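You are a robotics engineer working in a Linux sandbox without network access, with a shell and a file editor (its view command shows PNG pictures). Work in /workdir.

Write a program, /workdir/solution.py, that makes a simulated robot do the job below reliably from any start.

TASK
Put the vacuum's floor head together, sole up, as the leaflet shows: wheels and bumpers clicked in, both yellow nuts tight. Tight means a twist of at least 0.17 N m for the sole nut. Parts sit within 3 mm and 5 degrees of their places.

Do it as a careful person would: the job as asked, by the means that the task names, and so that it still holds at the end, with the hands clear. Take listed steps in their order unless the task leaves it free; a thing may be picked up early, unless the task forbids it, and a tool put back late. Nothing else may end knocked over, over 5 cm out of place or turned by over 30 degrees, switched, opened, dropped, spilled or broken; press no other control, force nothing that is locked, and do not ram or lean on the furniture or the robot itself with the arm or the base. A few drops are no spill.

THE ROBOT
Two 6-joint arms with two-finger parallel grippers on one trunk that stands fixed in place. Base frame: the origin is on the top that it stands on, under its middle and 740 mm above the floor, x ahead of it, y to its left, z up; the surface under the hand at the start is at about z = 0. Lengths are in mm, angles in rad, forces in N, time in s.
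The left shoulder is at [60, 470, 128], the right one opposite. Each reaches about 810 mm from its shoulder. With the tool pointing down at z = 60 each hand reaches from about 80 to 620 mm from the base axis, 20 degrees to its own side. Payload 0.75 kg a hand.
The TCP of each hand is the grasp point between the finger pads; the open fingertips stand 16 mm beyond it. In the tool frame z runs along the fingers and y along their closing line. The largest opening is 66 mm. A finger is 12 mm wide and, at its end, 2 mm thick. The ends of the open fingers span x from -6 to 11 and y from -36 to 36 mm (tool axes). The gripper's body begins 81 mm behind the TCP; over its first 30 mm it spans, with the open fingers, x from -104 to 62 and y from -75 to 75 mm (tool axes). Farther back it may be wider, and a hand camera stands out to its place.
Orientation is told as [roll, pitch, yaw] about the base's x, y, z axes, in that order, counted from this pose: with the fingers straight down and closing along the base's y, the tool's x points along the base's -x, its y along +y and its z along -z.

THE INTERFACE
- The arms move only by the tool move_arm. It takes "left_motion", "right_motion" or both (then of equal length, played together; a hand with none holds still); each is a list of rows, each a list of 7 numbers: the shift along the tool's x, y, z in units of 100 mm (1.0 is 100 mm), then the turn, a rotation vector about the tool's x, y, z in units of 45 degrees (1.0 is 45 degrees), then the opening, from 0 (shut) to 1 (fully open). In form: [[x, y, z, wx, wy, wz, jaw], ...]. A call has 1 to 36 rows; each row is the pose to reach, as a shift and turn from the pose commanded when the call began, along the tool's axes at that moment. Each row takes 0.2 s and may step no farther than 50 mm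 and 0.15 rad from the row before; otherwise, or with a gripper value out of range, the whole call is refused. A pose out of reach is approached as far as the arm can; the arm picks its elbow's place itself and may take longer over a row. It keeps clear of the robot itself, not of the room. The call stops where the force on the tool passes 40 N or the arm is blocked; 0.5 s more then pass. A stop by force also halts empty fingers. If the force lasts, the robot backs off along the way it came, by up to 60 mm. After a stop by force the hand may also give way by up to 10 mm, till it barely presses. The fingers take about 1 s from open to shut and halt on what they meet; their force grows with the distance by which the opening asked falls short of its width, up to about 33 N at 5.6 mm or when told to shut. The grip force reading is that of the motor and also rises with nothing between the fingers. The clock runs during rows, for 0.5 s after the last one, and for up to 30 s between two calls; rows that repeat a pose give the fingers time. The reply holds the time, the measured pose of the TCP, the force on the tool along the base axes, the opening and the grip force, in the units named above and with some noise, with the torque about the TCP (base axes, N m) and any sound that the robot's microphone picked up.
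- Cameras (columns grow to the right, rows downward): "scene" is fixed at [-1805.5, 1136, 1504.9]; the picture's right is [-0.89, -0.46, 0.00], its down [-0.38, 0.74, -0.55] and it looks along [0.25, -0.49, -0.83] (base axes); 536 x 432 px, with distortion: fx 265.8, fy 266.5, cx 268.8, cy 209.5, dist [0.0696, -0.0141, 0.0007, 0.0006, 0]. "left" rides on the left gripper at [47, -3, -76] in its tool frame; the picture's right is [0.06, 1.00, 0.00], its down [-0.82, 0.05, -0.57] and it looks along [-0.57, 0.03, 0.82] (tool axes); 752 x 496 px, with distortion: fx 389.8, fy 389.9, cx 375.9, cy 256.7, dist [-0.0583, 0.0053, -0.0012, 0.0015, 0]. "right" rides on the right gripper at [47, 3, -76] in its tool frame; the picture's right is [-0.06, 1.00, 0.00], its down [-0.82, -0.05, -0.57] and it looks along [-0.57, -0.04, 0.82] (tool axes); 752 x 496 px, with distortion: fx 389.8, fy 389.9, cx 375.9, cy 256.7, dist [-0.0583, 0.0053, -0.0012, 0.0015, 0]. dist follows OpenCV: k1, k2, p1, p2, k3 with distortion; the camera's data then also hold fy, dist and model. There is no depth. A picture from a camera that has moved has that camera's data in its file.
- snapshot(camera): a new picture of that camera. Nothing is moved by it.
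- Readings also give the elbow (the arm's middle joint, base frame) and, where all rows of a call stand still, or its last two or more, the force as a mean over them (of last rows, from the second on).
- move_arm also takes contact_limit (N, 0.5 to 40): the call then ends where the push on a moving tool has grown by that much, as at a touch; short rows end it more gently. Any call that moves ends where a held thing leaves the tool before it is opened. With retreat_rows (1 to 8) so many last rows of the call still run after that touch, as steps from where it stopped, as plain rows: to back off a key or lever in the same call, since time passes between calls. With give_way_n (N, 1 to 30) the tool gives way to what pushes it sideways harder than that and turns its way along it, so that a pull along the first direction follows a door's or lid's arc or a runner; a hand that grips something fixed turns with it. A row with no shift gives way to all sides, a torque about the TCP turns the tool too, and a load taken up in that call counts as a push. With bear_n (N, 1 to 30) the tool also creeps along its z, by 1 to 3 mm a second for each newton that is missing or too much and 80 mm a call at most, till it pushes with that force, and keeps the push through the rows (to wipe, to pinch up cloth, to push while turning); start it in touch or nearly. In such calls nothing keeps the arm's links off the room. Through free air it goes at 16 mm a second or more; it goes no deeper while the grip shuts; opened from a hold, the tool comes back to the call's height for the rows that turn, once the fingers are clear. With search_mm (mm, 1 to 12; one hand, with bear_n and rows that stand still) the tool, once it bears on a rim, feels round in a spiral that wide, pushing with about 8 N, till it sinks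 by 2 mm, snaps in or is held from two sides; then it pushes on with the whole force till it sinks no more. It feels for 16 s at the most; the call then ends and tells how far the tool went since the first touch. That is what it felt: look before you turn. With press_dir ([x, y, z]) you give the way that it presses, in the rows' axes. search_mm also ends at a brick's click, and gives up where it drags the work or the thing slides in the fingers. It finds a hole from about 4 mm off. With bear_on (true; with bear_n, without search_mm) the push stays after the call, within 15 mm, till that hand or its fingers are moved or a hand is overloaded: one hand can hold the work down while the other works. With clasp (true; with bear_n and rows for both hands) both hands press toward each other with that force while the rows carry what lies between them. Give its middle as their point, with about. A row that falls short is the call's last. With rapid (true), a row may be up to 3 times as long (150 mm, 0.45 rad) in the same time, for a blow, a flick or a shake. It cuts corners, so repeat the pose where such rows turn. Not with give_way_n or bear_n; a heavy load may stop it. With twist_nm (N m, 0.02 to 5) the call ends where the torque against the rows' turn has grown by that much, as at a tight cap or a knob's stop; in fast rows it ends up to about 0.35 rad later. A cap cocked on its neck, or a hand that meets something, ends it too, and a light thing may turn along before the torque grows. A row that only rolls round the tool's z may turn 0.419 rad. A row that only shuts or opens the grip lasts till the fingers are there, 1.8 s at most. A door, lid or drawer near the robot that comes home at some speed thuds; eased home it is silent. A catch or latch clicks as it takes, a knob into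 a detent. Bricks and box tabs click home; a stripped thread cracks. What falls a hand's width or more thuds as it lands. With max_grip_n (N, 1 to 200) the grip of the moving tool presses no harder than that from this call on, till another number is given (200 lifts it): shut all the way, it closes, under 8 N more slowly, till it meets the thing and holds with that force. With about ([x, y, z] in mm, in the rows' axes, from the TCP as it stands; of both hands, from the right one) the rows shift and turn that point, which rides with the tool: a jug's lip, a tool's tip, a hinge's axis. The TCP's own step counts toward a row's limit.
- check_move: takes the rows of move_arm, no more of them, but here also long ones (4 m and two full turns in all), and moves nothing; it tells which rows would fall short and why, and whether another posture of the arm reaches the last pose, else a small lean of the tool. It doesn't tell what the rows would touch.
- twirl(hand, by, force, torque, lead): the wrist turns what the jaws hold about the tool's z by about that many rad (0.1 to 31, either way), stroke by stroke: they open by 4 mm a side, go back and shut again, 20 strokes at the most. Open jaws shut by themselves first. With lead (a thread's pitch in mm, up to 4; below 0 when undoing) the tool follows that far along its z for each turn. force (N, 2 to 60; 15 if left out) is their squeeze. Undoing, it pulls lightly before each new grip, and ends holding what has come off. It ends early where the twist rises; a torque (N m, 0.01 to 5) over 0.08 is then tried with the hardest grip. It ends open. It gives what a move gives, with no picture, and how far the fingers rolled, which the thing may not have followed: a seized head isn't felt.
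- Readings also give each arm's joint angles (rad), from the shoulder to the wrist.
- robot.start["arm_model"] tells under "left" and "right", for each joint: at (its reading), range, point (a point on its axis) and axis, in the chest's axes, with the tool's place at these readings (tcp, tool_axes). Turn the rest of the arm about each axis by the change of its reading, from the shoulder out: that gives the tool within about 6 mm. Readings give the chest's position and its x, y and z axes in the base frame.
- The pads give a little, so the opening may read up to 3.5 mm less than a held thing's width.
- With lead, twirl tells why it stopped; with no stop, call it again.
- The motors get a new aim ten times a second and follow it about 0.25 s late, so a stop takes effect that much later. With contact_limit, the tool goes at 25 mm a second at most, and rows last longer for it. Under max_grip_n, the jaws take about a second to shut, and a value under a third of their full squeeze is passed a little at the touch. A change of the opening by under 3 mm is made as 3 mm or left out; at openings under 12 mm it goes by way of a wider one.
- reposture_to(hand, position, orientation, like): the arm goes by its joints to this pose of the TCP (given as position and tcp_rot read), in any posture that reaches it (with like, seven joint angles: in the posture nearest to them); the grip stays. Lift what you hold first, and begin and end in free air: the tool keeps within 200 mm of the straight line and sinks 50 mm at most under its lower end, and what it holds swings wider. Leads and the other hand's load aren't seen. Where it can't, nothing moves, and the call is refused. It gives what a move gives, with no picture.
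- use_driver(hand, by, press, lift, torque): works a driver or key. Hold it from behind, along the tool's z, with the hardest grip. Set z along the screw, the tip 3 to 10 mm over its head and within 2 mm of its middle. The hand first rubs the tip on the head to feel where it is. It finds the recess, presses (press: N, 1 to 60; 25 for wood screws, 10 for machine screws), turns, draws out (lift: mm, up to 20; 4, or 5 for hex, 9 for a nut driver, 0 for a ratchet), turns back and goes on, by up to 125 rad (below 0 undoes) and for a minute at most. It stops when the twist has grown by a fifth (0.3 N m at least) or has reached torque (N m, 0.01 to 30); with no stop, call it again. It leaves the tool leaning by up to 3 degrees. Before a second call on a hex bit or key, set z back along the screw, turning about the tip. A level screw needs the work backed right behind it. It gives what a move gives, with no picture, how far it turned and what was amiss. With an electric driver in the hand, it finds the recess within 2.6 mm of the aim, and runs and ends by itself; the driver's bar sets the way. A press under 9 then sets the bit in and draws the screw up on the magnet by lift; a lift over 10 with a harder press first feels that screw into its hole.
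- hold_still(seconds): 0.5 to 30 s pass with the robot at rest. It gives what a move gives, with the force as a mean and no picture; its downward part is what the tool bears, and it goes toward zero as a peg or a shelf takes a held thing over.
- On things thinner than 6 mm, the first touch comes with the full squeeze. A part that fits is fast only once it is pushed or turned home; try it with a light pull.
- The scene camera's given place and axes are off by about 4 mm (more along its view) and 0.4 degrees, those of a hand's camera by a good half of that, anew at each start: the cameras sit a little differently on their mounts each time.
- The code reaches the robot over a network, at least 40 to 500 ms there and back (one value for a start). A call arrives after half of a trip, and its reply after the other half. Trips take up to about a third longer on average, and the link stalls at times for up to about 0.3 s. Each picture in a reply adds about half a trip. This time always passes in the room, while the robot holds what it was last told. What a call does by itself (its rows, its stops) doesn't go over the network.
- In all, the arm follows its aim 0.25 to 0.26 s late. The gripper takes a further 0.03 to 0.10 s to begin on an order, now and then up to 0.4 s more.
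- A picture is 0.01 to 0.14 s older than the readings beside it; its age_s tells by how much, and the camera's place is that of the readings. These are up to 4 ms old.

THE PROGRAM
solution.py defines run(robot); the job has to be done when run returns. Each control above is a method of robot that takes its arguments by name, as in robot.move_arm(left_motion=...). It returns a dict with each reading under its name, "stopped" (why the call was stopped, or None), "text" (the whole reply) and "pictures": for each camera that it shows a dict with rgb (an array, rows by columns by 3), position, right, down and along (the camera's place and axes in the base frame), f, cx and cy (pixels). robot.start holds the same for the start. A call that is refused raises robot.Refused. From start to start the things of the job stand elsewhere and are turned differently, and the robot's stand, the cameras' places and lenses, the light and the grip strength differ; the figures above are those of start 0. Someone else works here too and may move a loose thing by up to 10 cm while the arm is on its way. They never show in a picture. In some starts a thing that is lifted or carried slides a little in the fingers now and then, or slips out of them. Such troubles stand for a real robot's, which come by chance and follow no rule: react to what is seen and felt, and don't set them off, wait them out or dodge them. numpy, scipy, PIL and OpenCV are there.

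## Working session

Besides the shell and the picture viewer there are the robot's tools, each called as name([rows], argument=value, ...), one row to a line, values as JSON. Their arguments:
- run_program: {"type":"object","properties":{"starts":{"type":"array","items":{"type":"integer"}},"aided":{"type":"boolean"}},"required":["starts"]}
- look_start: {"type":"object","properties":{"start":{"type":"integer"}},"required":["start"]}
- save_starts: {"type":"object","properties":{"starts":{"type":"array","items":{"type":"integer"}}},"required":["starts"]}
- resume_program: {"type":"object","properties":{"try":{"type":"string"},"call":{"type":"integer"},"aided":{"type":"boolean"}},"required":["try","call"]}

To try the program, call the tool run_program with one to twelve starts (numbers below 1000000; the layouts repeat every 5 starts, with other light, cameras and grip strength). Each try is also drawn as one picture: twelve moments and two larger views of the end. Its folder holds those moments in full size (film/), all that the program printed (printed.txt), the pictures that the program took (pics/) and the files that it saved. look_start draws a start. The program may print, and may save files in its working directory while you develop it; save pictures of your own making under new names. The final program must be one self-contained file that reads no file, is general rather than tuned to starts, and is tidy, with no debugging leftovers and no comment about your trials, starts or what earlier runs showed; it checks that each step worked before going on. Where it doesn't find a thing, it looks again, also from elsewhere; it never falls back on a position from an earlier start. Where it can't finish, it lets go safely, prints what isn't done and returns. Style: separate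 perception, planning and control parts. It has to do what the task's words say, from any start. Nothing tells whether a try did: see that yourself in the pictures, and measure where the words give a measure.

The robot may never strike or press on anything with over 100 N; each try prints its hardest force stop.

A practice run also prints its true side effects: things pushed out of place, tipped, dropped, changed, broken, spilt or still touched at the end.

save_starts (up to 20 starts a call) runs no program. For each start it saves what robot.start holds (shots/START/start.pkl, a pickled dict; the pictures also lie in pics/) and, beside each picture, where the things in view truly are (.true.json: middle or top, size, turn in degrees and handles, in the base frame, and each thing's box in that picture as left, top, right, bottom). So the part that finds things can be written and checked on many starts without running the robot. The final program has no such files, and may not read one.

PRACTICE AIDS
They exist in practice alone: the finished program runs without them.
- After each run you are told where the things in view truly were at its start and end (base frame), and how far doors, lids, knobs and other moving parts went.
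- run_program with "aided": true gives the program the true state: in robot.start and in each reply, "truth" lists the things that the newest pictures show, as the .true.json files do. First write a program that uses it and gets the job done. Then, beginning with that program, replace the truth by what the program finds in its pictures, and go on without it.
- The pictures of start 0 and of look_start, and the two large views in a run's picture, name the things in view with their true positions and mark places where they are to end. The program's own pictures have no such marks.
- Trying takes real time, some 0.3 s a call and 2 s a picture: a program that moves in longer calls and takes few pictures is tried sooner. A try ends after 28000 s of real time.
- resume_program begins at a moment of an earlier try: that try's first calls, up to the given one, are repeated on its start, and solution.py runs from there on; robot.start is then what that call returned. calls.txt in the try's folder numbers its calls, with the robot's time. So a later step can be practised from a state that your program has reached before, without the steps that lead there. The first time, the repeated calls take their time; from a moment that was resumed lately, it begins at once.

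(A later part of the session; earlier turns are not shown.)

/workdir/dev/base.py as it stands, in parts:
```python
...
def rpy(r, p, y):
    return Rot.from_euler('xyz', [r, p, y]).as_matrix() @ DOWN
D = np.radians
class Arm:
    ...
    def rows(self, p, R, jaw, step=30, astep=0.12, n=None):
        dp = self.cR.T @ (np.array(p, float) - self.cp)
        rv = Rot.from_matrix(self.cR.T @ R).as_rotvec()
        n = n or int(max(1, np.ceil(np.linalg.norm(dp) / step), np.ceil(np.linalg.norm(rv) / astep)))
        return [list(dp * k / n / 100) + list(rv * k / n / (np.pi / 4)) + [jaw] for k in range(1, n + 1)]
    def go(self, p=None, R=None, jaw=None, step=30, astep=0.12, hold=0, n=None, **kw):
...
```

View /workdir/runs/003_start0/film.png

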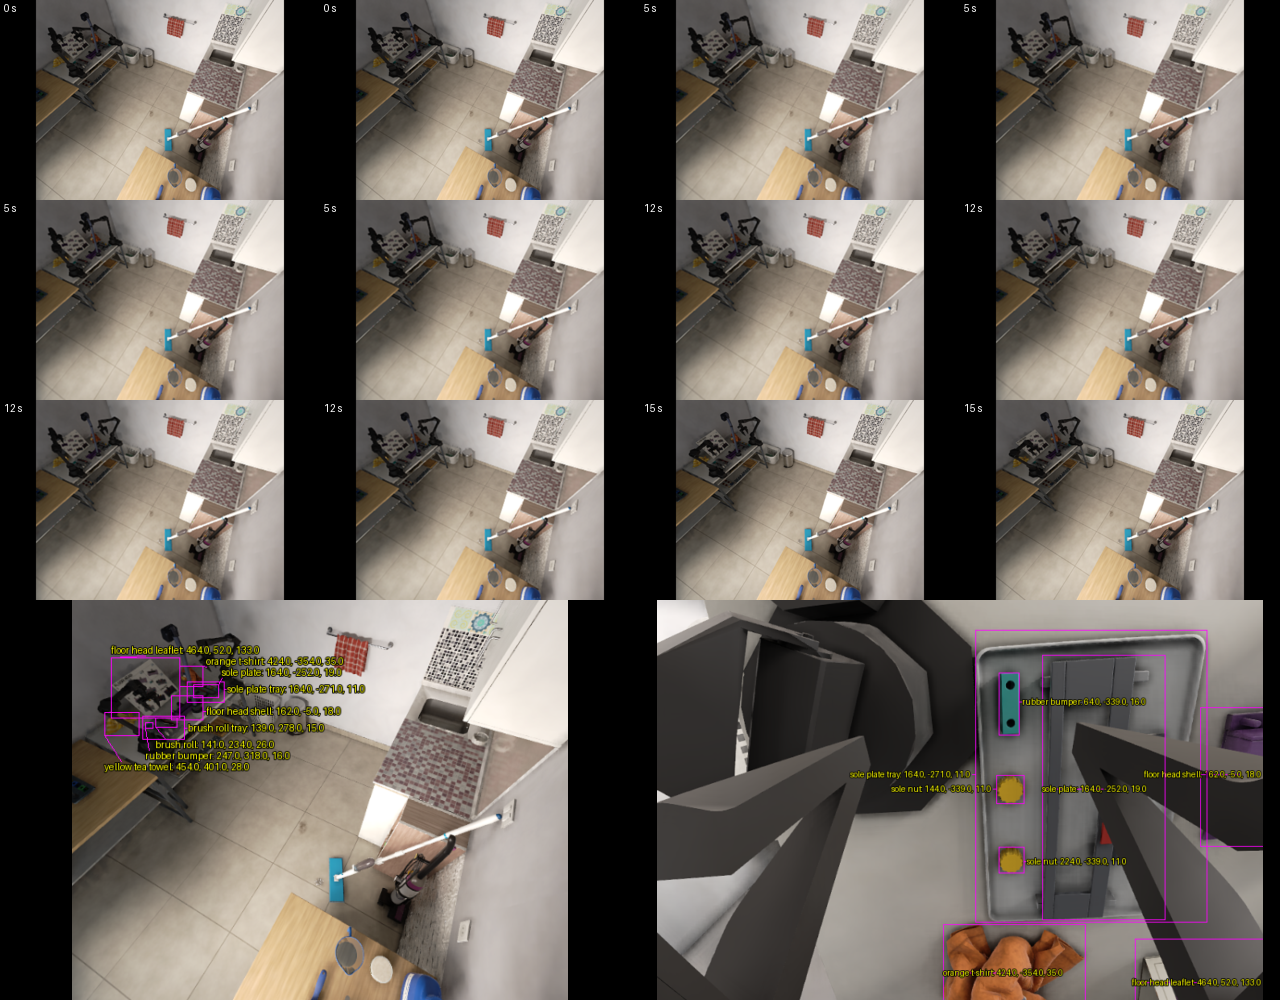

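```bash
cd /workdir && cat > dev/e1.py <<'EOF'

LOG=[]
def snap(robot, arm, tag=''):
    r = robot.snapshot(camera=arm.side)
    LOG.append(dict(tag=tag, side=arm.side, pic=r['pictures'][arm.side], truth=r.get('truth'), read={k:v for k,v in arm.r.items() if k not in('pictures','truth')}, cp=arm.cp, cR=arm.cR))
    pickle.dump(LOG, open('log.pkl','wb'))
    print(tag, arm.cp, arm.p, arm.r[arm.side+'_tcp_rot'], [l for l in arm.r['text'].split('\n') if 'reach' in l], arm.r['stopped'])
def run(robot):
    L, R = Arm(robot, 'left'), Arm(robot, 'right')
    R.go([280, -40, 230], rpy(0, D(-35), 0)); snap(robot, R)
    R.go([300, 20, 230], rpy(0, D(-35), 0)); snap(robot, R)
    R.go([300, 30, 130], rpy(0, D(-35), 0)); snap(robot, R)
    R.go([120, 0, 200], rpy(0, D(15), 0)); snap(robot, R)
    R.go([160, 0, 110], rpy(0, D(0), 0)); snap(robot, R)
    R.go([160, -60, 110], rpy(0, D(0), D(90))); snap(robot, R)
    R.go([160, -260, 170], rpy(0, D(15), 0)); snap(robot, R)
    R.go([160, -260, 120], rpy(0, 0, D(90))); snap(robot, R)
    L.go([300, 140, 230], rpy(0, D(-35), 0)); snap(robot, L)
    L.go([300, 140, 140], rpy(0, D(-35), 0)); snap(robot, L)
    L.go([140, 270, 170], rpy(0, D(15), 0)); snap(robot, L)
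    L.go([140, 270, 120], rpy(0, 0, D(-90))); snap(robot, L)
    L.go([160, 60, 110], rpy(0, 0, D(-90))); snap(robot, L)
    L.go([160, 0, 110], rpy(0, 0, D(-179))); snap(robot, L)
EOF
cat dev/base.py dev/e1.py > solution.py
```

```text
(no output)
```

run_program(starts=[0], aided=true)

```text
start 0: the program ran to its end; ended at 41 s after 28 calls; force stops 0; side effects: none; picture: runs/004_start0/film.png
truly, at the start (base frame, mm): floor head shell middle [162.0, -5.0, 18.0], turned -88.0 degrees; brush roll middle [141.0, 234.0, 26.0], turned 3.0 degrees; sole plate middle [164.0, -252.0, 19.0], turned 0.0 degrees; rubber bumper middle [247.0, 318.0, 16.0], turned -87.0 degrees; floor head leaflet middle [464.0, 52.0, 133.0], turned -85.0 degrees; yellow tea towel middle [454.0, 401.0, 28.0], its own corners [[438.0, 371.0, 1.0], [396.0, 317.0, 8.0], [480.0, 339.0, 1.0], [473.0, 569.0, 1.0]], 21% lying open; sole plate tray middle [164.0, -271.0, 11.0], turned -90.0 degrees; brush roll tray middle [139.0, 278.0, 15.0], turned -87.0 degrees; orange t-shirt middle [424.0, -354.0, 35.0], its own corners (two of the hem, then the upper outer ends) [[322.0, -374.0, 2.0], [415.0, -390.0, 2.0], [498.0, -423.0, 3.0], [388.0, -259.0, 1.0]], the middle of its top edge [527.0, -322.0, 9.0], 23% lying open
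truly, at the end (base frame, mm): floor head shell middle [162.0, -5.0, 18.0], turned -88.0 degrees; brush roll middle [141.0, 234.0, 26.0], turned 3.0 degrees; sole plate middle [164.0, -252.0, 19.0], turned 0.0 degrees; rubber bumper middle [247.0, 318.0, 16.0], turned -87.0 degrees; sole plate tray middle [164.0, -271.0, 11.0], turned -90.0 degrees; orange t-shirt middle [424.0, -354.0, 35.0], its own corners (two of the hem, then the upper outer ends) [[322.0, -374.0, 2.0], [415.0, -390.0, 2.0], [498.0, -423.0, 3.0], [388.0, -259.0, 1.0]], the middle of its top edge [527.0, -322.0, 9.0], 23% lying open; floor head leaflet middle [464.0, 52.0, 133.0], turned -85.0 degrees; brush roll tray middle [139.0, 278.0, 15.0], turned -87.0 degrees
 [280. -40. 230.] [280.6 -38.  221.4] [-0.024, -0.599, 0.012] [] None
 [300.  20. 230.] [297.9  18.4 235.1] [0.009, -0.616, -0.002] [] None
 [300.  30. 130.] [300.   30.7 140.9] [0.017, -0.614, -0.01] [] None
 [120.   0. 200.] [122.8   3.1 187. ] [-0.028, 0.255, -0.009] [] None
 [160.   0. 110.] [161.   -0.4 107.1] [-0.012, 0.0, 0.004] [] None
 [160. -60. 110.] [159.3 -58.4 103.2] [-0.003, 0.018, 1.562] [] None
 [ 160. -260.  170.] [ 161.6 -257.9  168.5] [0.005, 0.26, 0.011] [] None
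 [ 160. -260.  120.] [ 160.3 -258.6  120.8] [0.003, -0.002, 1.562] [] None
 [300. 140. 230.] [299.4 142.  233.3] [-0.009, -0.609, 0.005] [] None
 [300. 140. 140.] [299.7 139.7 144.7] [-0.007, -0.614, 0.005] [] None
 [140. 270. 170.] [142.4 266.7 168.5] [0.01, 0.251, -0.001] [] None
 [140. 270. 120.] [140.8 269.5 119.1] [0.0, 0.01, -1.56] [] None
 [160.  60. 110.] [161.1  63.6 109.9] [0.005, 0.002, -1.569] [] None
 [160.   0. 110.] [161.9   1.7 109.4] [-0.007, 0.009, -3.112] [] None
```

```bash
cd /workdir; ls runs/004_start0 runs/004_start0/pics; mkdir -p v; cat > dev/mont.py <<'EOF'
import sys, cv2, numpy as np
def mont(files, out, cols=2, rot=False, scale=1):
    ims=[cv2.imread(f) if isinstance(f,str) else f for f in files]
    if rot: ims=[cv2.rotate(i, cv2.ROTATE_180) for i in ims]
    if scale!=1: ims=[cv2.resize(i,None,fx=scale,fy=scale,interpolation=cv2.INTER_CUBIC if scale>1 else cv2.INTER_AREA) for i in ims]
    for i,f in zip(ims,files):
        if isinstance(f,str): cv2.putText(i,f.split('/')[-1],(4,14),0,0.45,(0,255,255),1)
    while len(ims)%cols: ims.append(np.zeros_like(ims[0]))
    cv2.imwrite(out, np.vstack([np.hstack(ims[i:i+cols]) for i in range(0,len(ims),cols)]))
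if __name__=='__main__':
    mont(sys.argv[5:], sys.argv[1], int(sys.argv[2]), int(sys.argv[3]), float(sys.argv[4]))
EOF
P=runs/004_start0/pics; ls $P/*.png
```

```text
runs/004_start0:
calls.txt
film
film.png
log.pkl
pics
printed.txt
solution.py

runs/004_start0/pics:
000_left.json
000_left.png
000_right.json
000_right.png
000_scene.json
000_scene.png
002_right.json
002_right.png
004_right.json
004_right.png
007_right.json
007_right.png
009_right.json
009_right.png
011_right.json
011_right.png
014_right.json
014_right.png
017_right.json
017_right.png
019_right.json
019_right.png
022_left.json
022_left.png
024_left.json
024_left.png
026_left.json
026_left.png
029_left.json
029_left.png
032_left.json
032_left.png
034_left.json
034_left.png
runs/004_start0/pics/000_left.png
runs/004_start0/pics/000_right.png
runs/004_start0/pics/000_scene.png
runs/004_start0/pics/002_right.png
runs/004_start0/pics/004_right.png
runs/004_start0/pics/007_right.png
runs/004_start0/pics/009_right.png
runs/004_start0/pics/011_right.png
runs/004_start0/pics/014_right.png
runs/004_start0/pics/017_right.png
runs/004_start0/pics/019_right.png
runs/004_start0/pics/022_left.png
runs/004_start0/pics/024_left.png
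runs/004_start0/pics/026_left.png
runs/004_start0/pics/029_left.png
runs/004_start0/pics/032_left.png
runs/004_start0/pics/034_left.png
```

```bash
cd /workdir; P=runs/004_start0/pics; python3 dev/mont.py v/a.png 2 1 1 $P/002_right.png $P/004_right.png $P/007_right.png $P/022_left.png $P/024_left.png; python3 dev/mont.py v/b.png 2 1 1 $P/009_right.png $P/011_right.png $P/014_right.png $P/032_left.png $P/034_left.png;  python3 dev/mont.py v/c.png 2 1 1 $P/017_right.png $P/019_right.png $P/026_left.png $P/029_left.png
```

```text
(no output)
```

View /workdir/v/a.png

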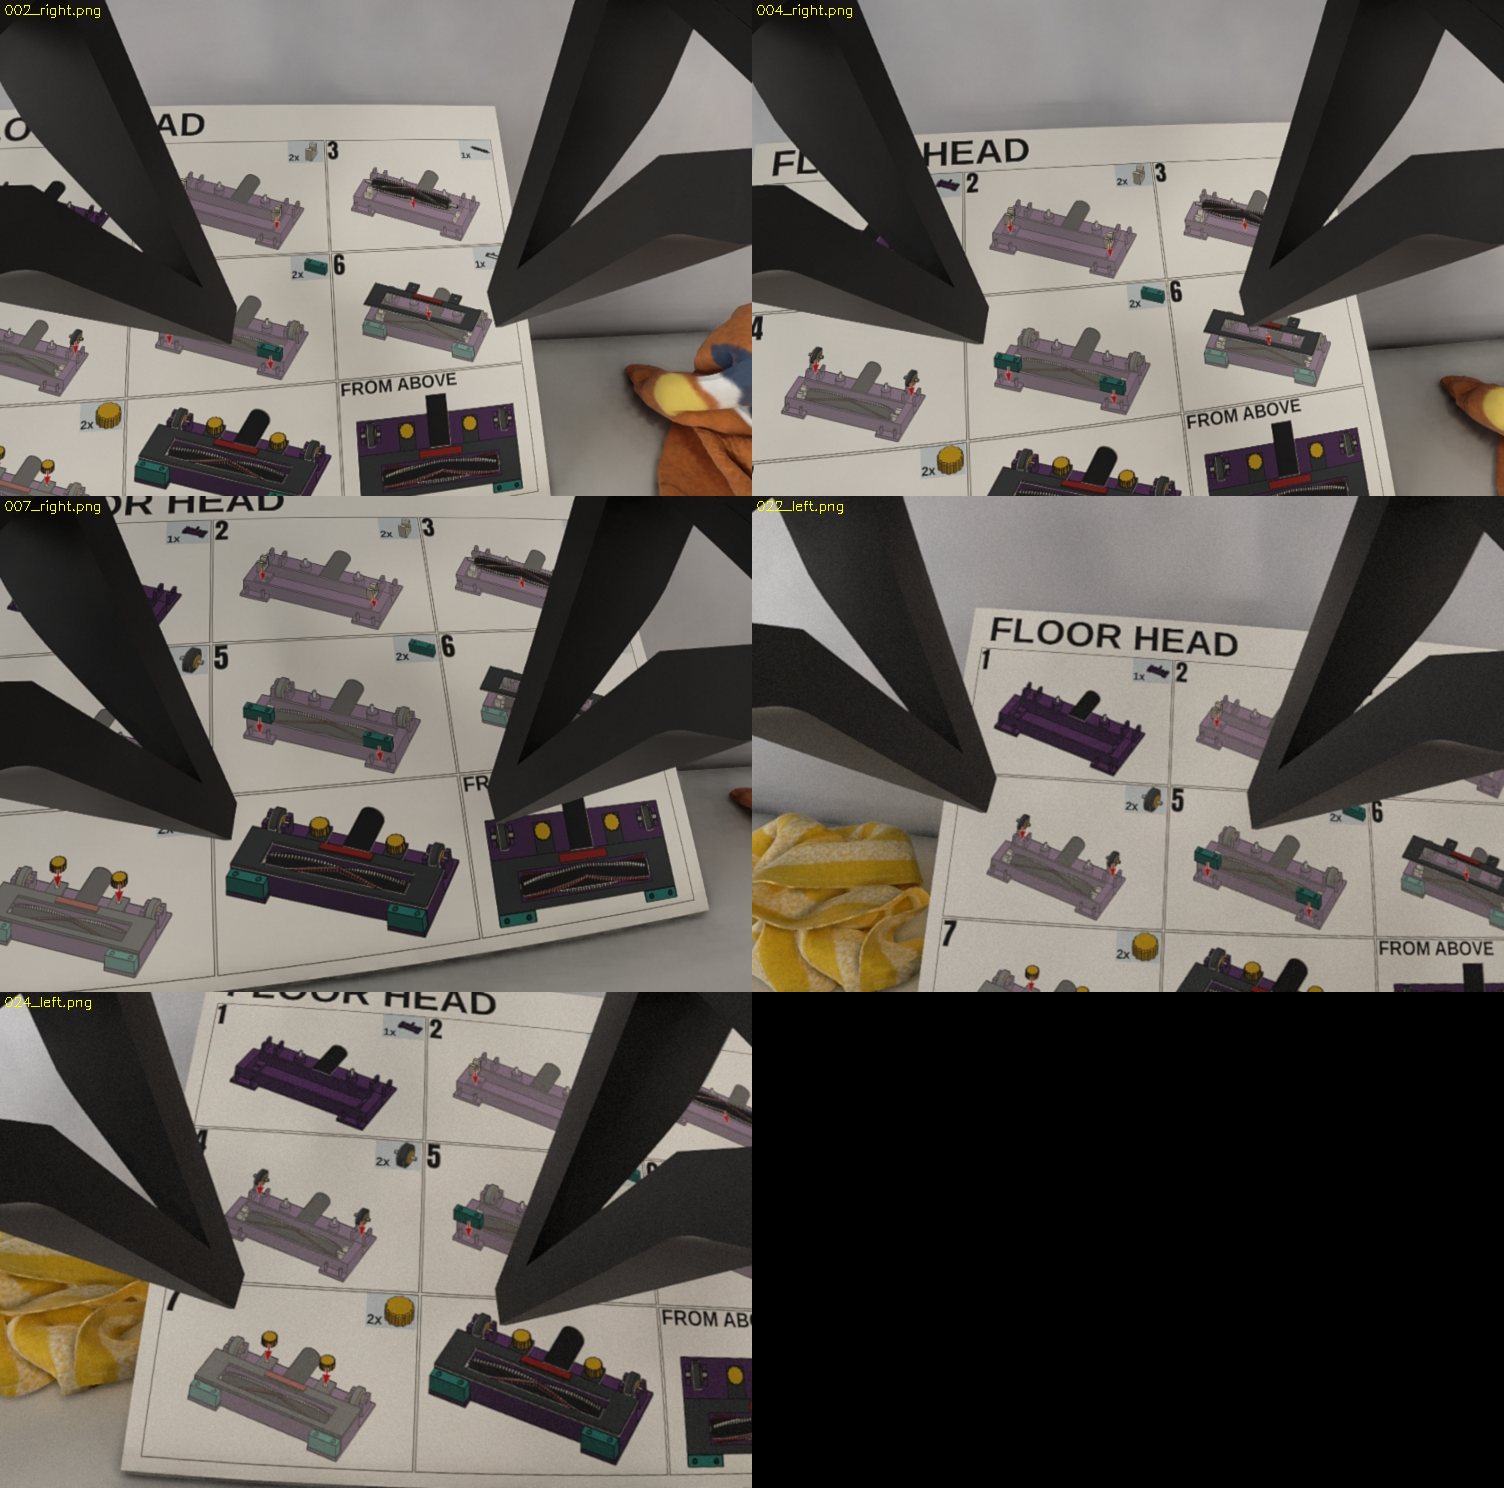

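View /workdir/v/b.png

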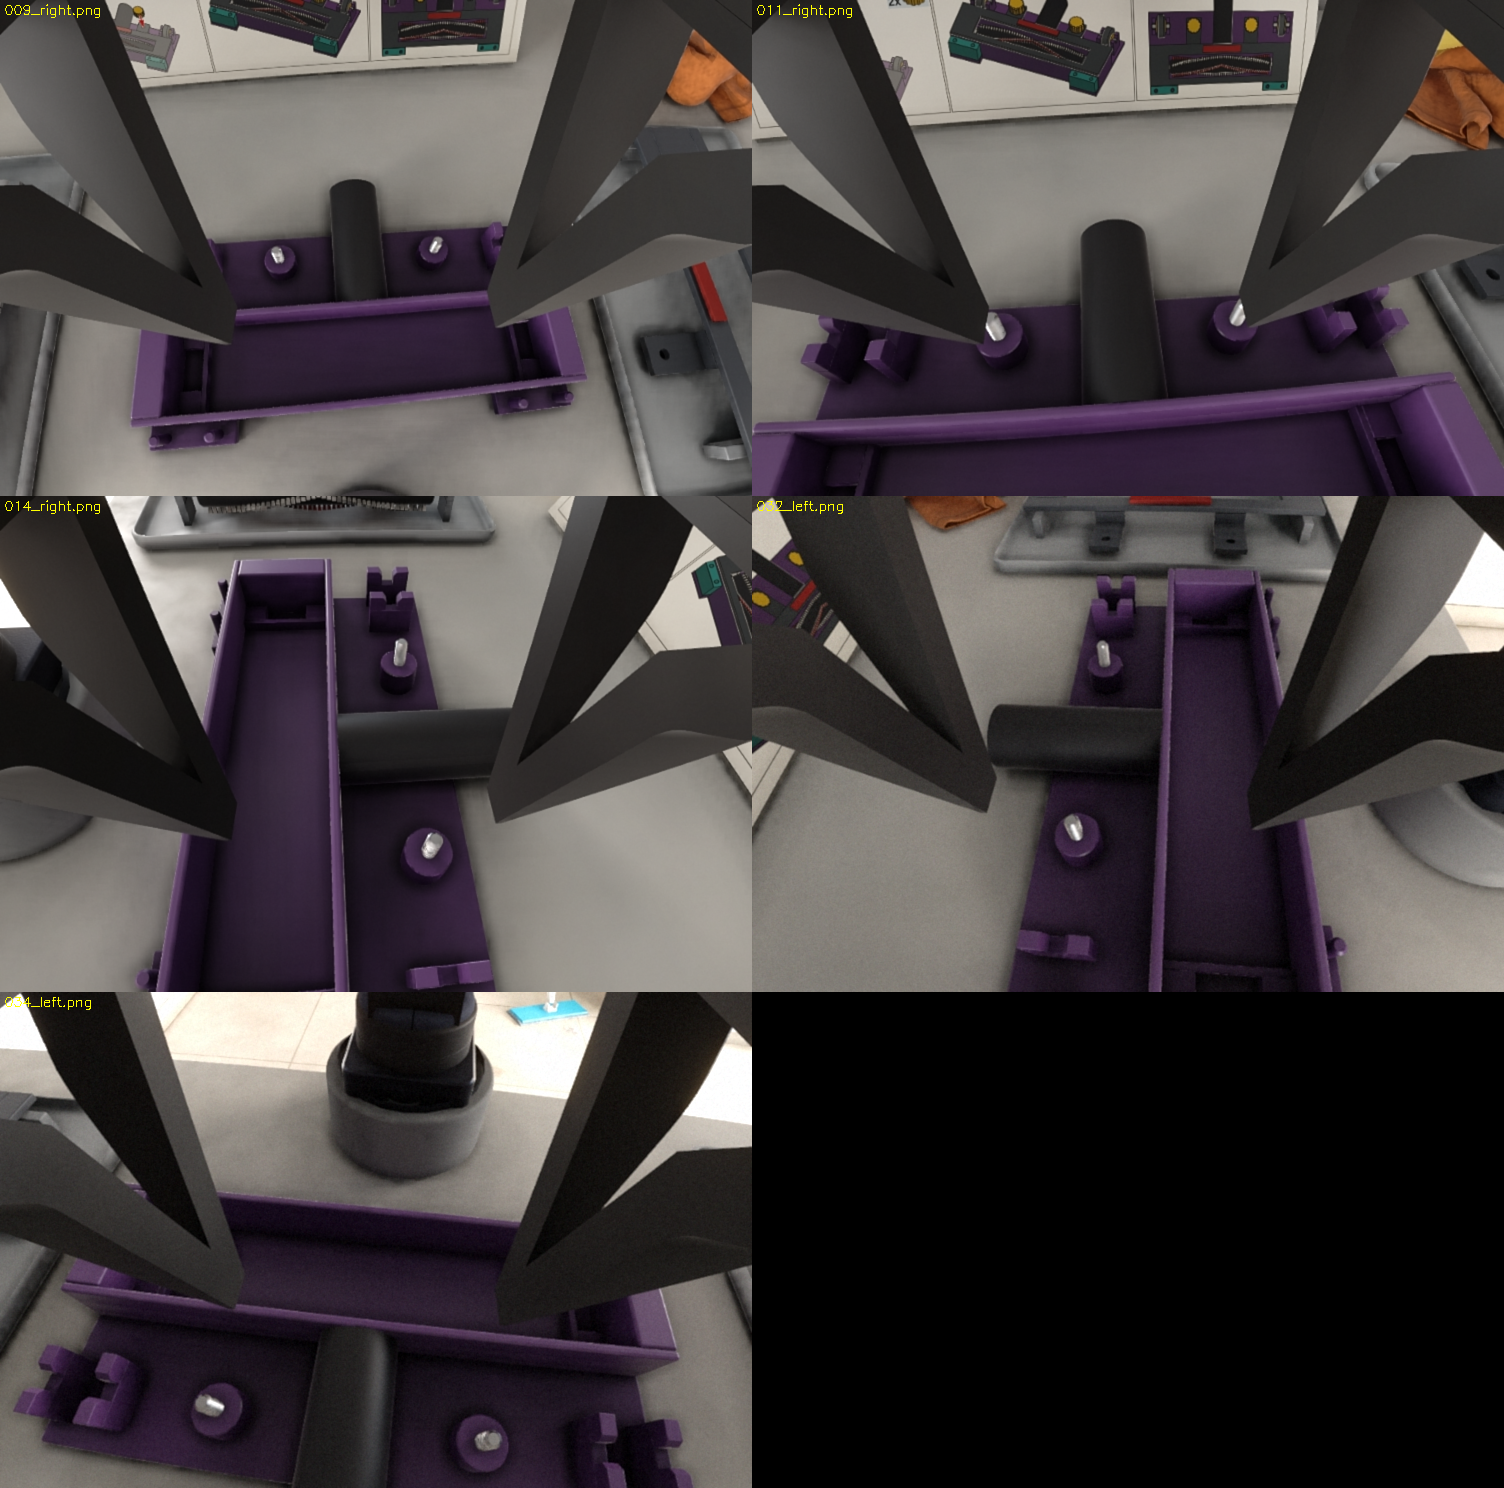

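View /workdir/v/c.png

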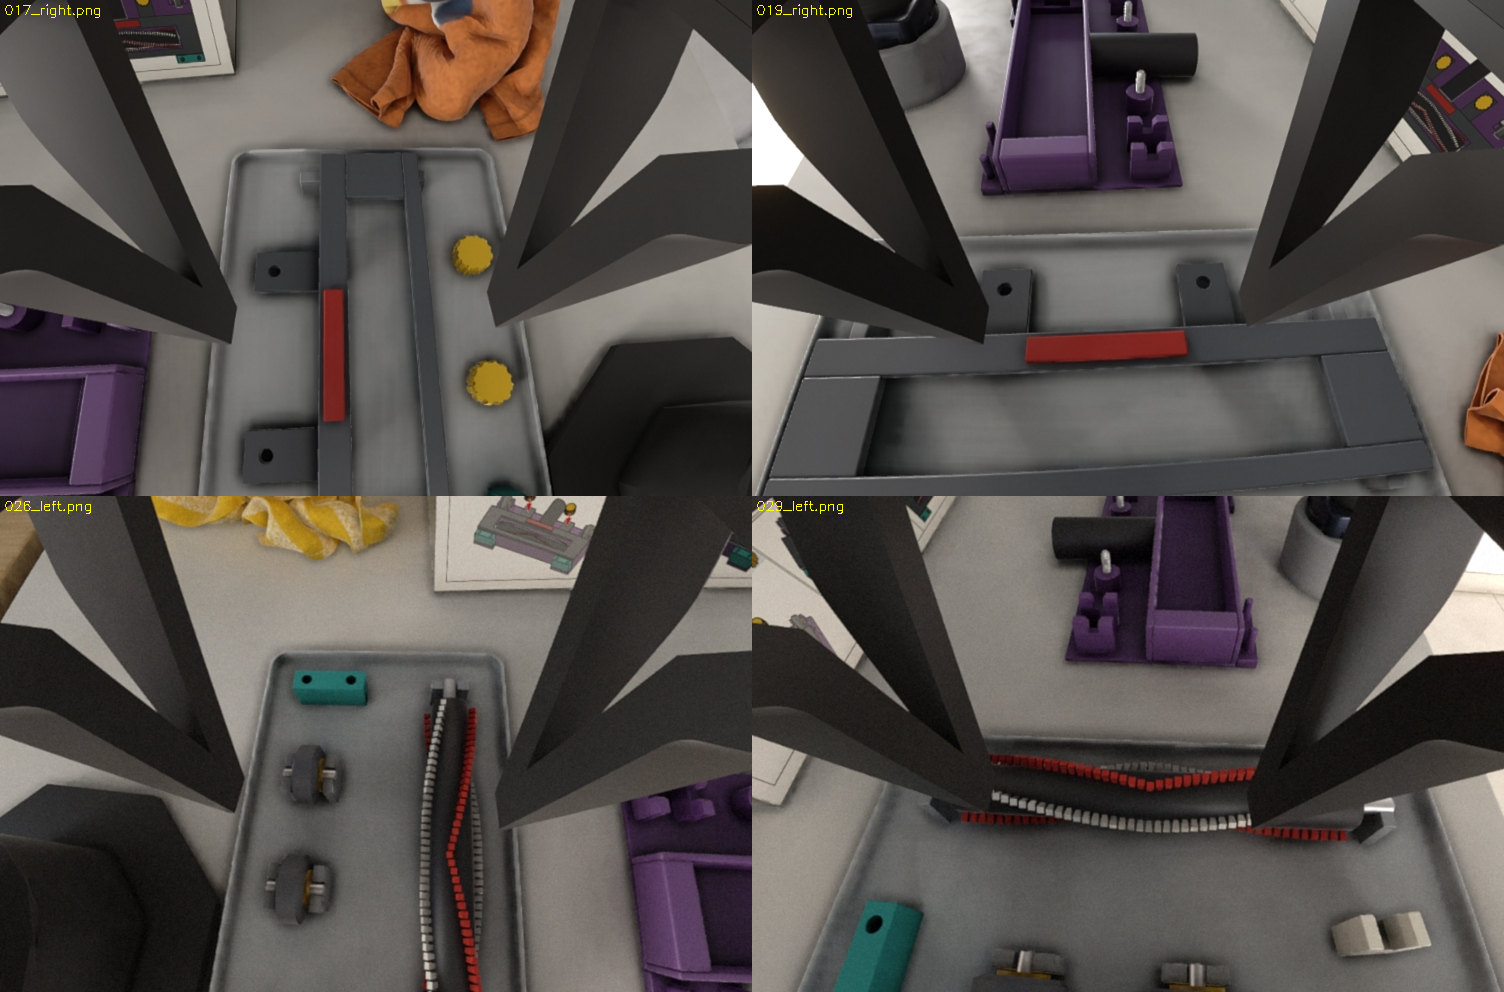

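```bash
cd /workdir; python3 - <<'EOF'
import json,pickle
for s in range(10):
    t=json.load(open(f'shots/{s}/pics/000_scene.true.json'))['things']
    d=pickle.load(open(f'shots/{s}/start.pkl','rb'))
    print('==',s,d['left_position'],d['right_position'],d['chest position'])
    for c in ('left','right'):
        p=d['pictures'][c]; print('    cam',p['f'],p['fy'],p['cx'],p['cy'],p['dist'],p['rgb'].shape)
    if s<6:
      for o in t:
        if 'size' in o: print('   ',o['name'],o['centre'],o['size'],o['yaw'],o['tilt'])
EOF
```

```text
== 0 [300.8, 291.0, 331.5] [289.5, -10.4, 215.3] [-0.2, -0.1, 128.0]
    cam 389.8 389.9 375.9 256.7 [-0.0583  0.0053 -0.0012  0.0015  0.    ] (496, 752, 3)
    cam 389.8 389.9 375.9 256.7 [-0.0583  0.0053 -0.0012  0.0015  0.    ] (496, 752, 3)
    floor head shell [162.0, -5.0, 18.0] [260.0, 159.0, 36.0] -88.0 0
    brush roll [141.0, 234.0, 26.0] [224.0, 31.0, 31.0] 3.0 9
    sole plate [164.0, -252.0, 19.0] [260.0, 107.0, 22.0] 0.0 0
    rubber bumper [247.0, 318.0, 16.0] [48.0, 14.0, 24.0] -87.0 0
    floor head leaflet [464.0, 52.0, 133.0] [420.0, 193.0, 265.0] -85.0 0
    sole plate tray [164.0, -271.0, 11.0] [190.0, 290.0, 22.0] -90.0 0
    brush roll tray [139.0, 278.0, 15.0] [170.0, 290.0, 29.0] -87.0 0
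== 1 [315.6, 275.7, 309.3] [289.2, -20.2, 215.1] [0.1, 0.1, 127.9]
    cam 389.8 389.9 375.9 256.7 [-0.0583  0.0053 -0.0012  0.0015  0.    ] (496, 752, 3)
    cam 389.8 389.9 375.9 256.7 [-0.0583  0.0053 -0.0012  0.0015  0.    ] (496, 752, 3)
    floor head shell [171.0, 28.0, 18.0] [260.0, 159.0, 36.0] -96.0 0
    brush roll [141.0, 233.0, 26.0] [224.0, 31.0, 31.0] 1.0 9
    sole plate [137.0, -230.0, 19.0] [260.0, 107.0, 22.0] 7.0 0
    rubber bumper [249.0, 315.0, 16.0] [48.0, 14.0, 24.0] -89.0 0
    floor head leaflet [447.0, 14.0, 133.0] [420.0, 193.0, 265.0] -94.0 0
    sole plate tray [139.0, -248.0, 11.0] [190.0, 290.0, 22.0] -83.0 0
    brush roll tray [140.0, 278.0, 15.0] [170.0, 290.0, 29.0] -89.0 0
== 2 [324.0, 265.8, 282.2] [289.2, -18.2, 215.0] [-0.1, -0.0, 127.9]
    cam 389.8 389.9 375.9 256.7 [-0.0583  0.0053 -0.0012  0.0015  0.    ] (496, 752, 3)
    cam 389.8 389.9 375.9 256.7 [-0.0583  0.0053 -0.0012  0.0015  0.    ] (496, 752, 3)
    floor head shell [167.0, 7.0, 18.0] [260.0, 159.0, 36.0] -97.0 0
    brush roll [134.0, 233.0, 26.0] [224.0, 31.0, 31.0] 2.0 9
    sole plate [170.0, -249.0, 19.0] [260.0, 107.0, 22.0] -3.0 0
    floor head leaflet [470.0, 64.0, 133.0] [420.0, 193.0, 265.0] -90.0 0
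    brush roll tray [133.0, 278.0, 15.0] [170.0, 290.0, 29.0] -88.0 0
    sole plate tray [169.0, -267.0, 11.0] [190.0, 290.0, 22.0] -93.0 0
== 3 [364.4, 350.5, 256.6] [289.6, -24.0, 258.5] [0.1, -0.1, 127.9]
    cam 389.8 389.9 375.9 256.7 [-0.0583  0.0053 -0.0012  0.0015  0.    ] (496, 752, 3)
    cam 389.8 389.9 375.9 256.7 [-0.0583  0.0053 -0.0012  0.0015  0.    ] (496, 752, 3)
    floor head shell [206.0, 28.0, 18.0] [260.0, 159.0, 36.0] -103.0 0
    brush roll [127.0, 235.0, 26.0] [224.0, 31.0, 31.0] -1.0 9
    sole plate [157.0, -241.0, 19.0] [260.0, 107.0, 22.0] -7.0 0
    rubber bumper [239.0, 312.0, 16.0] [48.0, 14.0, 24.0] -91.0 0
    floor head leaflet [447.0, 3.0, 133.0] [420.0, 193.0, 265.0] -87.0 0
    brush roll tray [129.0, 280.0, 15.0] [170.0, 290.0, 29.0] -91.0 0
    sole plate tray [155.0, -260.0, 11.0] [190.0, 290.0, 22.0] -97.0 0
== 4 [277.2, 221.5, 302.8] [289.7, -14.7, 214.9] [0.2, -0.0, 127.7]
    cam 389.8 389.9 375.9 256.7 [-0.0583  0.0053 -0.0012  0.0015  0.    ] (496, 752, 3)
    cam 389.8 389.9 375.9 256.7 [-0.0583  0.0053 -0.0012  0.0015  0.    ] (496, 752, 3)
    floor head shell [205.0, 9.0, 18.0] [260.0, 159.0, 36.0] -81.0 0
    brush roll [146.0, 236.0, 26.0] [224.0, 31.0, 31.0] 5.0 9
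    sole plate [124.0, -244.0, 19.0] [260.0, 107.0, 22.0] 3.0 0
    rubber bumper [249.0, 325.0, 16.0] [48.0, 14.0, 24.0] -85.0 0
    floor head leaflet [440.0, 55.0, 133.0] [420.0, 193.0, 265.0] -86.0 0
    brush roll tray [142.0, 281.0, 15.0] [170.0, 290.0, 29.0] -85.0 0
    sole plate tray [125.0, -263.0, 11.0] [190.0, 290.0, 22.0] -87.0 0
== 5 [425.0, 376.1, 247.8] [351.9, -41.4, 214.7] [0.0, -0.1, 127.9]
    cam 389.8 389.9 375.9 256.7 [-0.0583  0.0053 -0.0012  0.0015  0.    ] (496, 752, 3)
    cam 389.8 389.9 375.9 256.7 [-0.0583  0.0053 -0.0012  0.0015  0.    ] (496, 752, 3)
    floor head shell [162.0, -5.0, 18.0] [260.0, 159.0, 36.0] -88.0 0
    brush roll [141.0, 234.0, 26.0] [224.0, 31.0, 31.0] 3.0 9
    sole plate [164.0, -252.0, 19.0] [260.0, 107.0, 22.0] 0.0 0
    floor head leaflet [464.0, 52.0, 133.0] [420.0, 193.0, 265.0] -85.0 0
    sole plate tray [164.0, -271.0, 11.0] [190.0, 290.0, 22.0] -90.0 0
    brush roll tray [139.0, 278.0, 15.0] [170.0, 290.0, 29.0] -87.0 0
== 6 [387.8, 457.2, 275.5] [288.9, -20.6, 215.0] [-0.0, 0.0, 128.1]
    cam 389.8 389.9 375.9 256.7 [-0.0583  0.0053 -0.0012  0.0015  0.    ] (496, 752, 3)
    cam 389.8 389.9 375.9 256.7 [-0.0583  0.0053 -0.0012  0.0015  0.    ] (496, 752, 3)
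== 7 [389.0, 382.0, 270.7] [349.7, -58.5, 239.7] [0.0, 0.1, 128.0]
    cam 389.8 389.9 375.9 256.7 [-0.0583  0.0053 -0.0012  0.0015  0.    ] (496, 752, 3)
    cam 389.8 389.9 375.9 256.7 [-0.0583  0.0053 -0.0012  0.0015  0.    ] (496, 752, 3)
== 8 [359.6, 427.1, 286.8] [289.4, -18.2, 215.1] [-0.0, -0.2, 128.0]
    cam 389.8 389.9 375.9 256.7 [-0.0583  0.0053 -0.0012  0.0015  0.    ] (496, 752, 3)
    cam 389.8 389.9 375.9 256.7 [-0.0583  0.0053 -0.0012  0.0015  0.    ] (496, 752, 3)
== 9 [287.0, 305.2, 330.1] [290.0, -3.4, 214.9] [-0.0, 0.1, 128.0]
    cam 389.8 389.9 375.9 256.7 [-0.0583  0.0053 -0.0012  0.0015  0.    ] (496, 752, 3)
    cam 389.8 389.9 375.9 256.7 [-0.0583  0.0053 -0.0012  0.0015  0.    ] (496, 752, 3)
```

```bash
cd /workdir; python3 - <<'EOF'
import cv2,numpy as np,pickle
ims=[]
for s in range(6):
    d=pickle.load(open(f'shots/{s}/start.pkl','rb'))
    p=d['pictures']['scene']
    v=np.array([150,0,50])-p['position']
    u=int(p['cx']+p['f']*v@p['right']/(v@p['along'])); w=int(p['cy']+p['f']*v@p['down']/(v@p['along']))
    im=cv2.copyMakeBorder(p['rgb'][...,::-1],100,100,100,100,0)
    ims.append(cv2.resize(im[w+100-65:w+100+55,u+100-85:u+100+75],None,fx=3,fy=3,interpolation=cv2.INTER_CUBIC))
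    print(p['position'])
cv2.imwrite('v/a.png',np.vstack([np.hstack(ims[:3]),np.hstack(ims[3:])]))
EOF
```

```text
[-1805.5  1136.   1504.9]
[-1652.7  1275.8  1479.3]
[-2010.6  1392.6  1088.2]
[-1567.5  1297.1  1504.3]
[-1696.   1251.7  1470.8]
[-1747.9  1282.1  1439.8]
```

View /workdir/v/a.png

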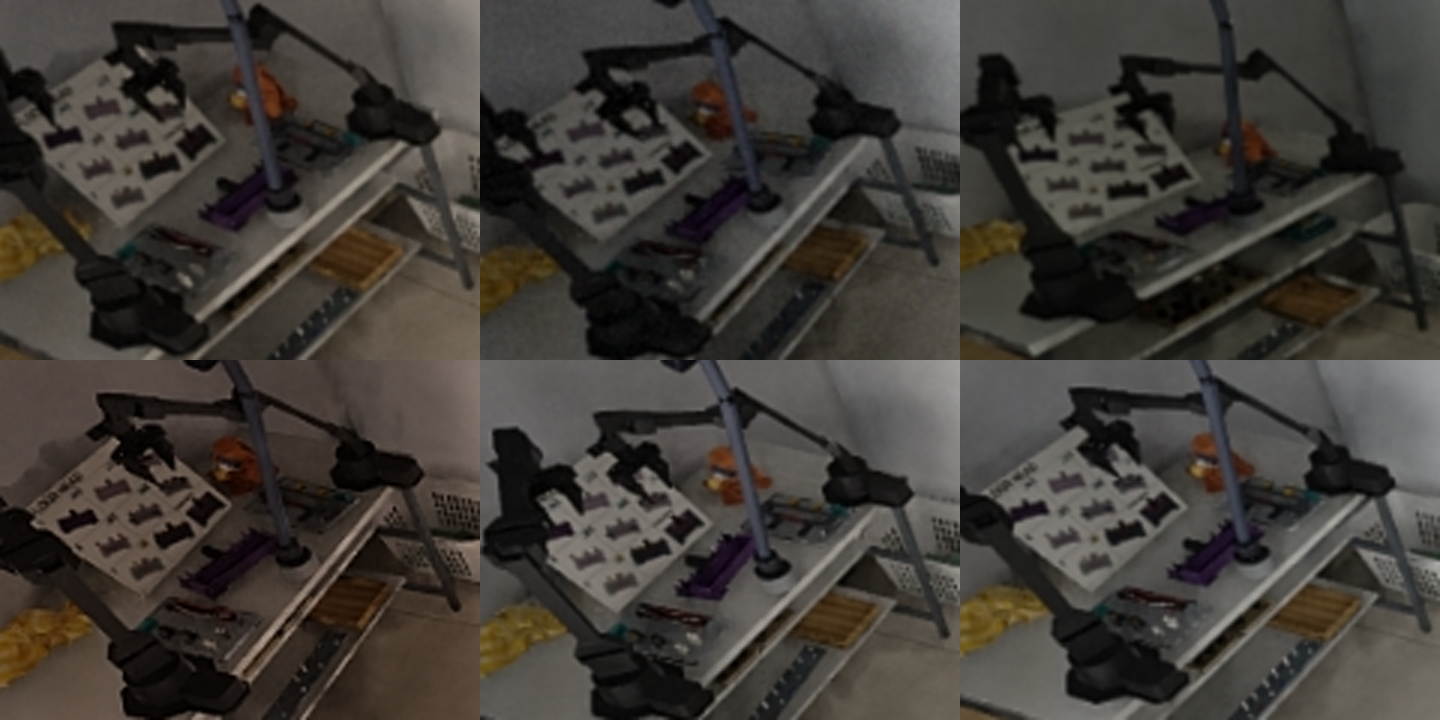

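```bash
cd /workdir
cat >> dev/base.py <<'EOF'

LOG=[]
def snap(robot, arm, tag=''):
    r = robot.snapshot(camera=arm.side)
    LOG.append(dict(tag=tag, side=arm.side, pic=r['pictures'][arm.side], truth=r.get('truth'), read={k:v for k,v in arm.r.items() if k not in('pictures','truth')}, cp=arm.cp, cR=arm.cR))
    bad=[l for l in arm.r['text'].split('\n') if 'reach' in l or 'clear' in l]
    if bad or arm.r['stopped']: print(len(LOG)-1, tag, arm.cp, arm.p, bad, arm.r['stopped'])
def dump(): pickle.dump(LOG, open('log.pkl','wb'))
EOF
cat > dev/e2.py <<'EOF'

def view(robot, A, tag, t, yaw, z=62, ahead=25, lean=0, jaw=1.0):
    R = rpy(0,0,D(yaw)) @ Rot.from_rotvec([0,-D(lean),0]).as_matrix()
    f = np.array([np.cos(D(yaw)), np.sin(D(yaw))])
    p = np.r_[np.array(t) - f*ahead, z]
    c = robot.check_move(**{A.side+'_motion': A.rows(p,R,jaw)})
    if 'short' in c['text'] and 'no row' not in c['text'].lower():
        print('SKIP', tag, yaw, c['text'][:300]); return
    A.go(p, R, jaw)
    if abs(A.p[2]-z)>3: A.go(A.cp+[0,0,z-A.p[2]])
    snap(robot, A, tag)
def run(robot):
    L, R = Arm(robot, 'left'), Arm(robot, 'right')
    print(robot.check_move(left_motion=[[0,0,0.1,0,0,0,1]]))
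    R.go([180,-100,120], rpy(0,0,0))
    view(robot,R,'shellR',(130,-105),0,z=75,ahead=15)
    view(robot,R,'shellR',(90,-105),0,z=68,ahead=0)
    view(robot,R,'shellR',(180,-100),0,z=66)
    view(robot,R,'shellR',(150,-105),45,z=66)
    view(robot,R,'shellR',(125,-110),90,z=66,ahead=10)
    view(robot,R,'shellR',(182,-110),90,z=66,ahead=20)
    view(robot,R,'shellR',(150,-110),90,z=60,ahead=50,lean=25)
    view(robot,R,'shellR',(150,-105),170,z=66)
    view(robot,R,'shellR',(150,-105),60,z=100)
    view(robot,R,'shellR',(125,-110),-85,z=66,ahead=10)
    view(robot,R,'shellR',(182,-110),-85,z=66,ahead=20)
    R.go([180,-240,100], rpy(0,0,0))
    view(robot,R,'plate',(230,-240),0,z=60)
    view(robot,R,'plate',(110,-240),0,z=60)
    view(robot,R,'plate',(164,-240),-85,z=70,ahead=30)
    view(robot,R,'plate',(214,-215),-85,z=55,ahead=30,lean=25)
    view(robot,R,'plate',(164,-250),-85,z=170,ahead=50)
    view(robot,R,'nut',(224,-339),-85,z=45,ahead=5)
    view(robot,R,'nut',(224,-339),0,z=45,ahead=5)
    view(robot,R,'nut',(224,-339),0,z=50,ahead=25,lean=25)
    view(robot,R,'bumper',(64,-339),-60,z=60,ahead=20)
    view(robot,R,'bumper',(64,-339),0,z=60,ahead=10)
    view(robot,R,'bumper',(64,-339),90,z=60,ahead=0)
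    view(robot,R,'bumper',(64,-339),180,z=60,ahead=20)
    view(robot,R,'plate',(110,-240),180,z=60)
    R.go([230,-250,200], rpy(0,0,D(90)))
    L.go([180,100,120], rpy(0,0,0))
    view(robot,L,'shellL',(122,100),0,z=75,ahead=15)
    view(robot,L,'shellL',(85,100),0,z=68,ahead=0)
    view(robot,L,'shellL',(120,105),-90,z=66,ahead=10)
    view(robot,L,'shellL',(178,105),-90,z=66,ahead=20)
    view(robot,L,'shellL',(120,105),85,z=66,ahead=20)
    L.go([180,240,110], rpy(0,0,0))
    view(robot,L,'roll',(240,240),0,z=72,ahead=10)
    view(robot,L,'roll',(240,240),85,z=70,ahead=20)
    view(robot,L,'roll',(140,234),85,z=150,ahead=50)
    view(robot,L,'wheel',(181,320),85,z=70,ahead=20)
    view(robot,L,'wheel',(181,320),0,z=66,ahead=10)
    view(robot,L,'wheel',(181,320),-90,z=66,ahead=0)
    view(robot,L,'wheel',(181,320),-180,z=60,ahead=30,lean=25)
    view(robot,L,'block',(42,305),-180,z=68,ahead=15)
    view(robot,L,'block',(42,305),-90,z=66,ahead=15)
    view(robot,L,'block',(42,305),0,z=60,ahead=10)
    view(robot,L,'block',(42,305),70,z=68,ahead=25)
    view(robot,L,'block',(42,284),70,z=70,ahead=45,lean=25)
    view(robot,L,'roll',(35,229),0,z=70,ahead=10)
    L.go([280,250,200], rpy(0,0,0))
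    L.go([330,120,120], rpy(0,D(-10),0))
    for j in (1,0.7,0.4,0.2,0):
        L.go(jaw=j); snap(robot,L,'jaw')
    dump()
EOF
cat dev/base.py dev/e2.py > solution.py
```

```text
(no output)
```

run_program(starts=[0], aided=true)

```text
start 0: the program ran to its end; ended at 166 s after 150 calls; force stops 0; side effects: none; picture: runs/005_start0/film.png
truly, at the start (base frame, mm): floor head shell middle [162.0, -5.0, 18.0], turned -88.0 degrees; brush roll middle [141.0, 234.0, 26.0], turned 3.0 degrees; sole plate middle [164.0, -252.0, 19.0], turned 0.0 degrees; rubber bumper middle [247.0, 318.0, 16.0], turned -87.0 degrees; floor head leaflet middle [464.0, 52.0, 133.0], turned -85.0 degrees; yellow tea towel middle [454.0, 401.0, 28.0], its own corners [[438.0, 371.0, 1.0], [396.0, 317.0, 8.0], [480.0, 339.0, 1.0], [473.0, 569.0, 1.0]], 21% lying open; sole plate tray middle [164.0, -271.0, 11.0], turned -90.0 degrees; brush roll tray middle [139.0, 278.0, 15.0], turned -87.0 degrees; orange t-shirt middle [424.0, -354.0, 35.0], its own corners (two of the hem, then the upper outer ends) [[322.0, -374.0, 2.0], [415.0, -390.0, 2.0], [498.0, -423.0, 3.0], [388.0, -259.0, 1.0]], the middle of its top edge [527.0, -322.0, 9.0], 23% lying open
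truly, at the end (base frame, mm): floor head shell middle [162.0, -5.0, 18.0], turned -88.0 degrees; bearing block middle [41.0, 329.0, 19.0], turned -92.0 degrees; bearing block middle [43.0, 284.0, 19.0], turned -82.0 degrees; brush roll middle [141.0, 234.0, 26.0], turned 3.0 degrees; sole plate middle [162.0, -249.0, 19.0], turned 1.0 degrees; rear wheel middle [116.0, 317.0, 26.0], turned -87.0 degrees; rear wheel middle [181.0, 320.0, 26.0], turned -87.0 degrees; rubber bumper middle [247.0, 318.0, 16.0], turned -87.0 degrees; floor head leaflet middle [464.0, 52.0, 133.0], turned -85.0 degrees; sole plate tray middle [164.0, -271.0, 11.0], turned -90.0 degrees; orange t-shirt middle [424.0, -354.0, 35.0], its own corners (two of the hem, then the upper outer ends) [[322.0, -374.0, 2.0], [415.0, -390.0, 2.0], [498.0, -423.0, 3.0], [388.0, -259.0, 1.0]], the middle of its top edge [527.0, -322.0, 9.0], 23% lying open; brush roll tray middle [139.0, 278.0, 15.0], turned -87.0 degrees; yellow tea towel middle [454.0, 401.0, 28.0], its own corners [[438.0, 371.0, 1.0], [396.0, 317.0, 8.0], [480.0, 339.0, 1.0], [473.0, 569.0, 1.0]], 21% lying open; roller tray middle [363.0, 117.0, -314.0], turned -90.0 degrees
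reach', 'every row is in reach': '', 'truth': [{'name': 'floor head shell', 'centre': [162.0, -5.0, 18.0], 'size': [260.0, 159.0, 36.0], 'yaw': -88.0, 'tilt': 0, 'foot_top_z': [0.0, 36.0]}, {'name': 'brush roll', 'centre': [141.0, 234.0, 26.0], 'size': [224.0, 31.0, 31.0], 'yaw': 3.0, 'tilt': 9, 'foot_top_z': [8.0, 44.0]}, {'name': 'sole plate', 'centre': [164.0, -252.0, 19.0], 'size': [260.0, 107.0, 22.0], 'yaw': 0.0, 'tilt': 0, 'foot_top_z': [8.0, 30.0]}, {'name': 'rubber bumper', 'centre': [247.0, 318.0, 16.0], 'size': [48.0, 14.0, 24.0], 'yaw': -87.0, 'tilt': 0, 'foot_top_z': [4.0, 28.0]}, {'name': 'floor head leaflet', 'centre': [464.0, 52.0, 133.0], 'size': [420.0, 193.0, 265.0], 'yaw': -85.0, 'tilt': 0, 'foot_top_z': [0.0, 265.0]}, {'name': 'yellow tea towel', 'centre': [454.0, 401.0, 28.0], 'corners': [[392.0, 325.0, 1.0], [453.0, 292.0, 40.0], [473.0, 569.0, 1.0], [457.0, 562.0, 1.0]], 'top_z': 80.0, 'own_corners': [[438.0, 371.0, 1.0], [396.0, 317.0, 8.0], [480.0, 339.0, 1.0], [473.0, 569.0, 1.0]], 'lies_open': 0.21}, {'name': 'sole plate tray', 'centre': [164.0, -271.0, 11.0], 'size': [190.0, 290.0, 22.0], 'yaw': -90.0, 'tilt': 0, 'foot_top_z': [0.0, 22.0]}, {'name': 'brush roll tray', 'centre': [139.0, 278.0, 15.0], 'size': [170.0, 290.0, 29.0], 'yaw': -87.0, 'tilt': 0, 'foot_top_z': [0.0, 29.0]}, {'name': 'orange t-shirt', 'centre': [424.0, -354.0, 35.0], 'corners': [[330.0, -407.0, 4.0], [494.0, -434.0, 14.0], [528.0, -317.0, 2.0], [382.0, -245.0, 4.0]], 'top_z': 119.0, 'own_corners': [[322.0, -374.0, 2.0], [415.0, -390.0, 2.0], [498.0, -423.0, 3.0], [388.0, -259.0, 1.0]], 'lies_open': 0.23, 'neck': [527.0, -322.0, 9.0]}], 'pictures': {}}
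SKIP bumper -60 right hand would fall short: row 1, 2, 3, 4, 5, 6, 7, 8, 9, 10 (row 1: the arm would meet the robot's body; short by 9.0 mm and 0.07 rad; another posture of the arm reaches the last pose)
SKIP bumper 0 right hand would fall short: row 1, 2, 3, 4, 5 (row 1: the arm would meet the robot's body; short by 23.0 mm and 0.07 rad; no clear posture reaches the last pose from here)
SKIP bumper 180 right hand would fall short: row 2, 3, 4, 5, 6, 7, 8, 9, 10, 11, 12, 13, 14 (row 2: the arm would meet the robot's body; short by 1.0 mm and 0.052 rad; no clear posture reaches the last pose from here)
SKIP block -90 left hand would fall short: row 4, 5, 6, 7, 8, 9, 10, 11, 12, 13, 14 (row 4: the arm would meet the robot's body; short by 1.0 mm and 0.122 rad; another posture of the arm reaches the last pose)
```

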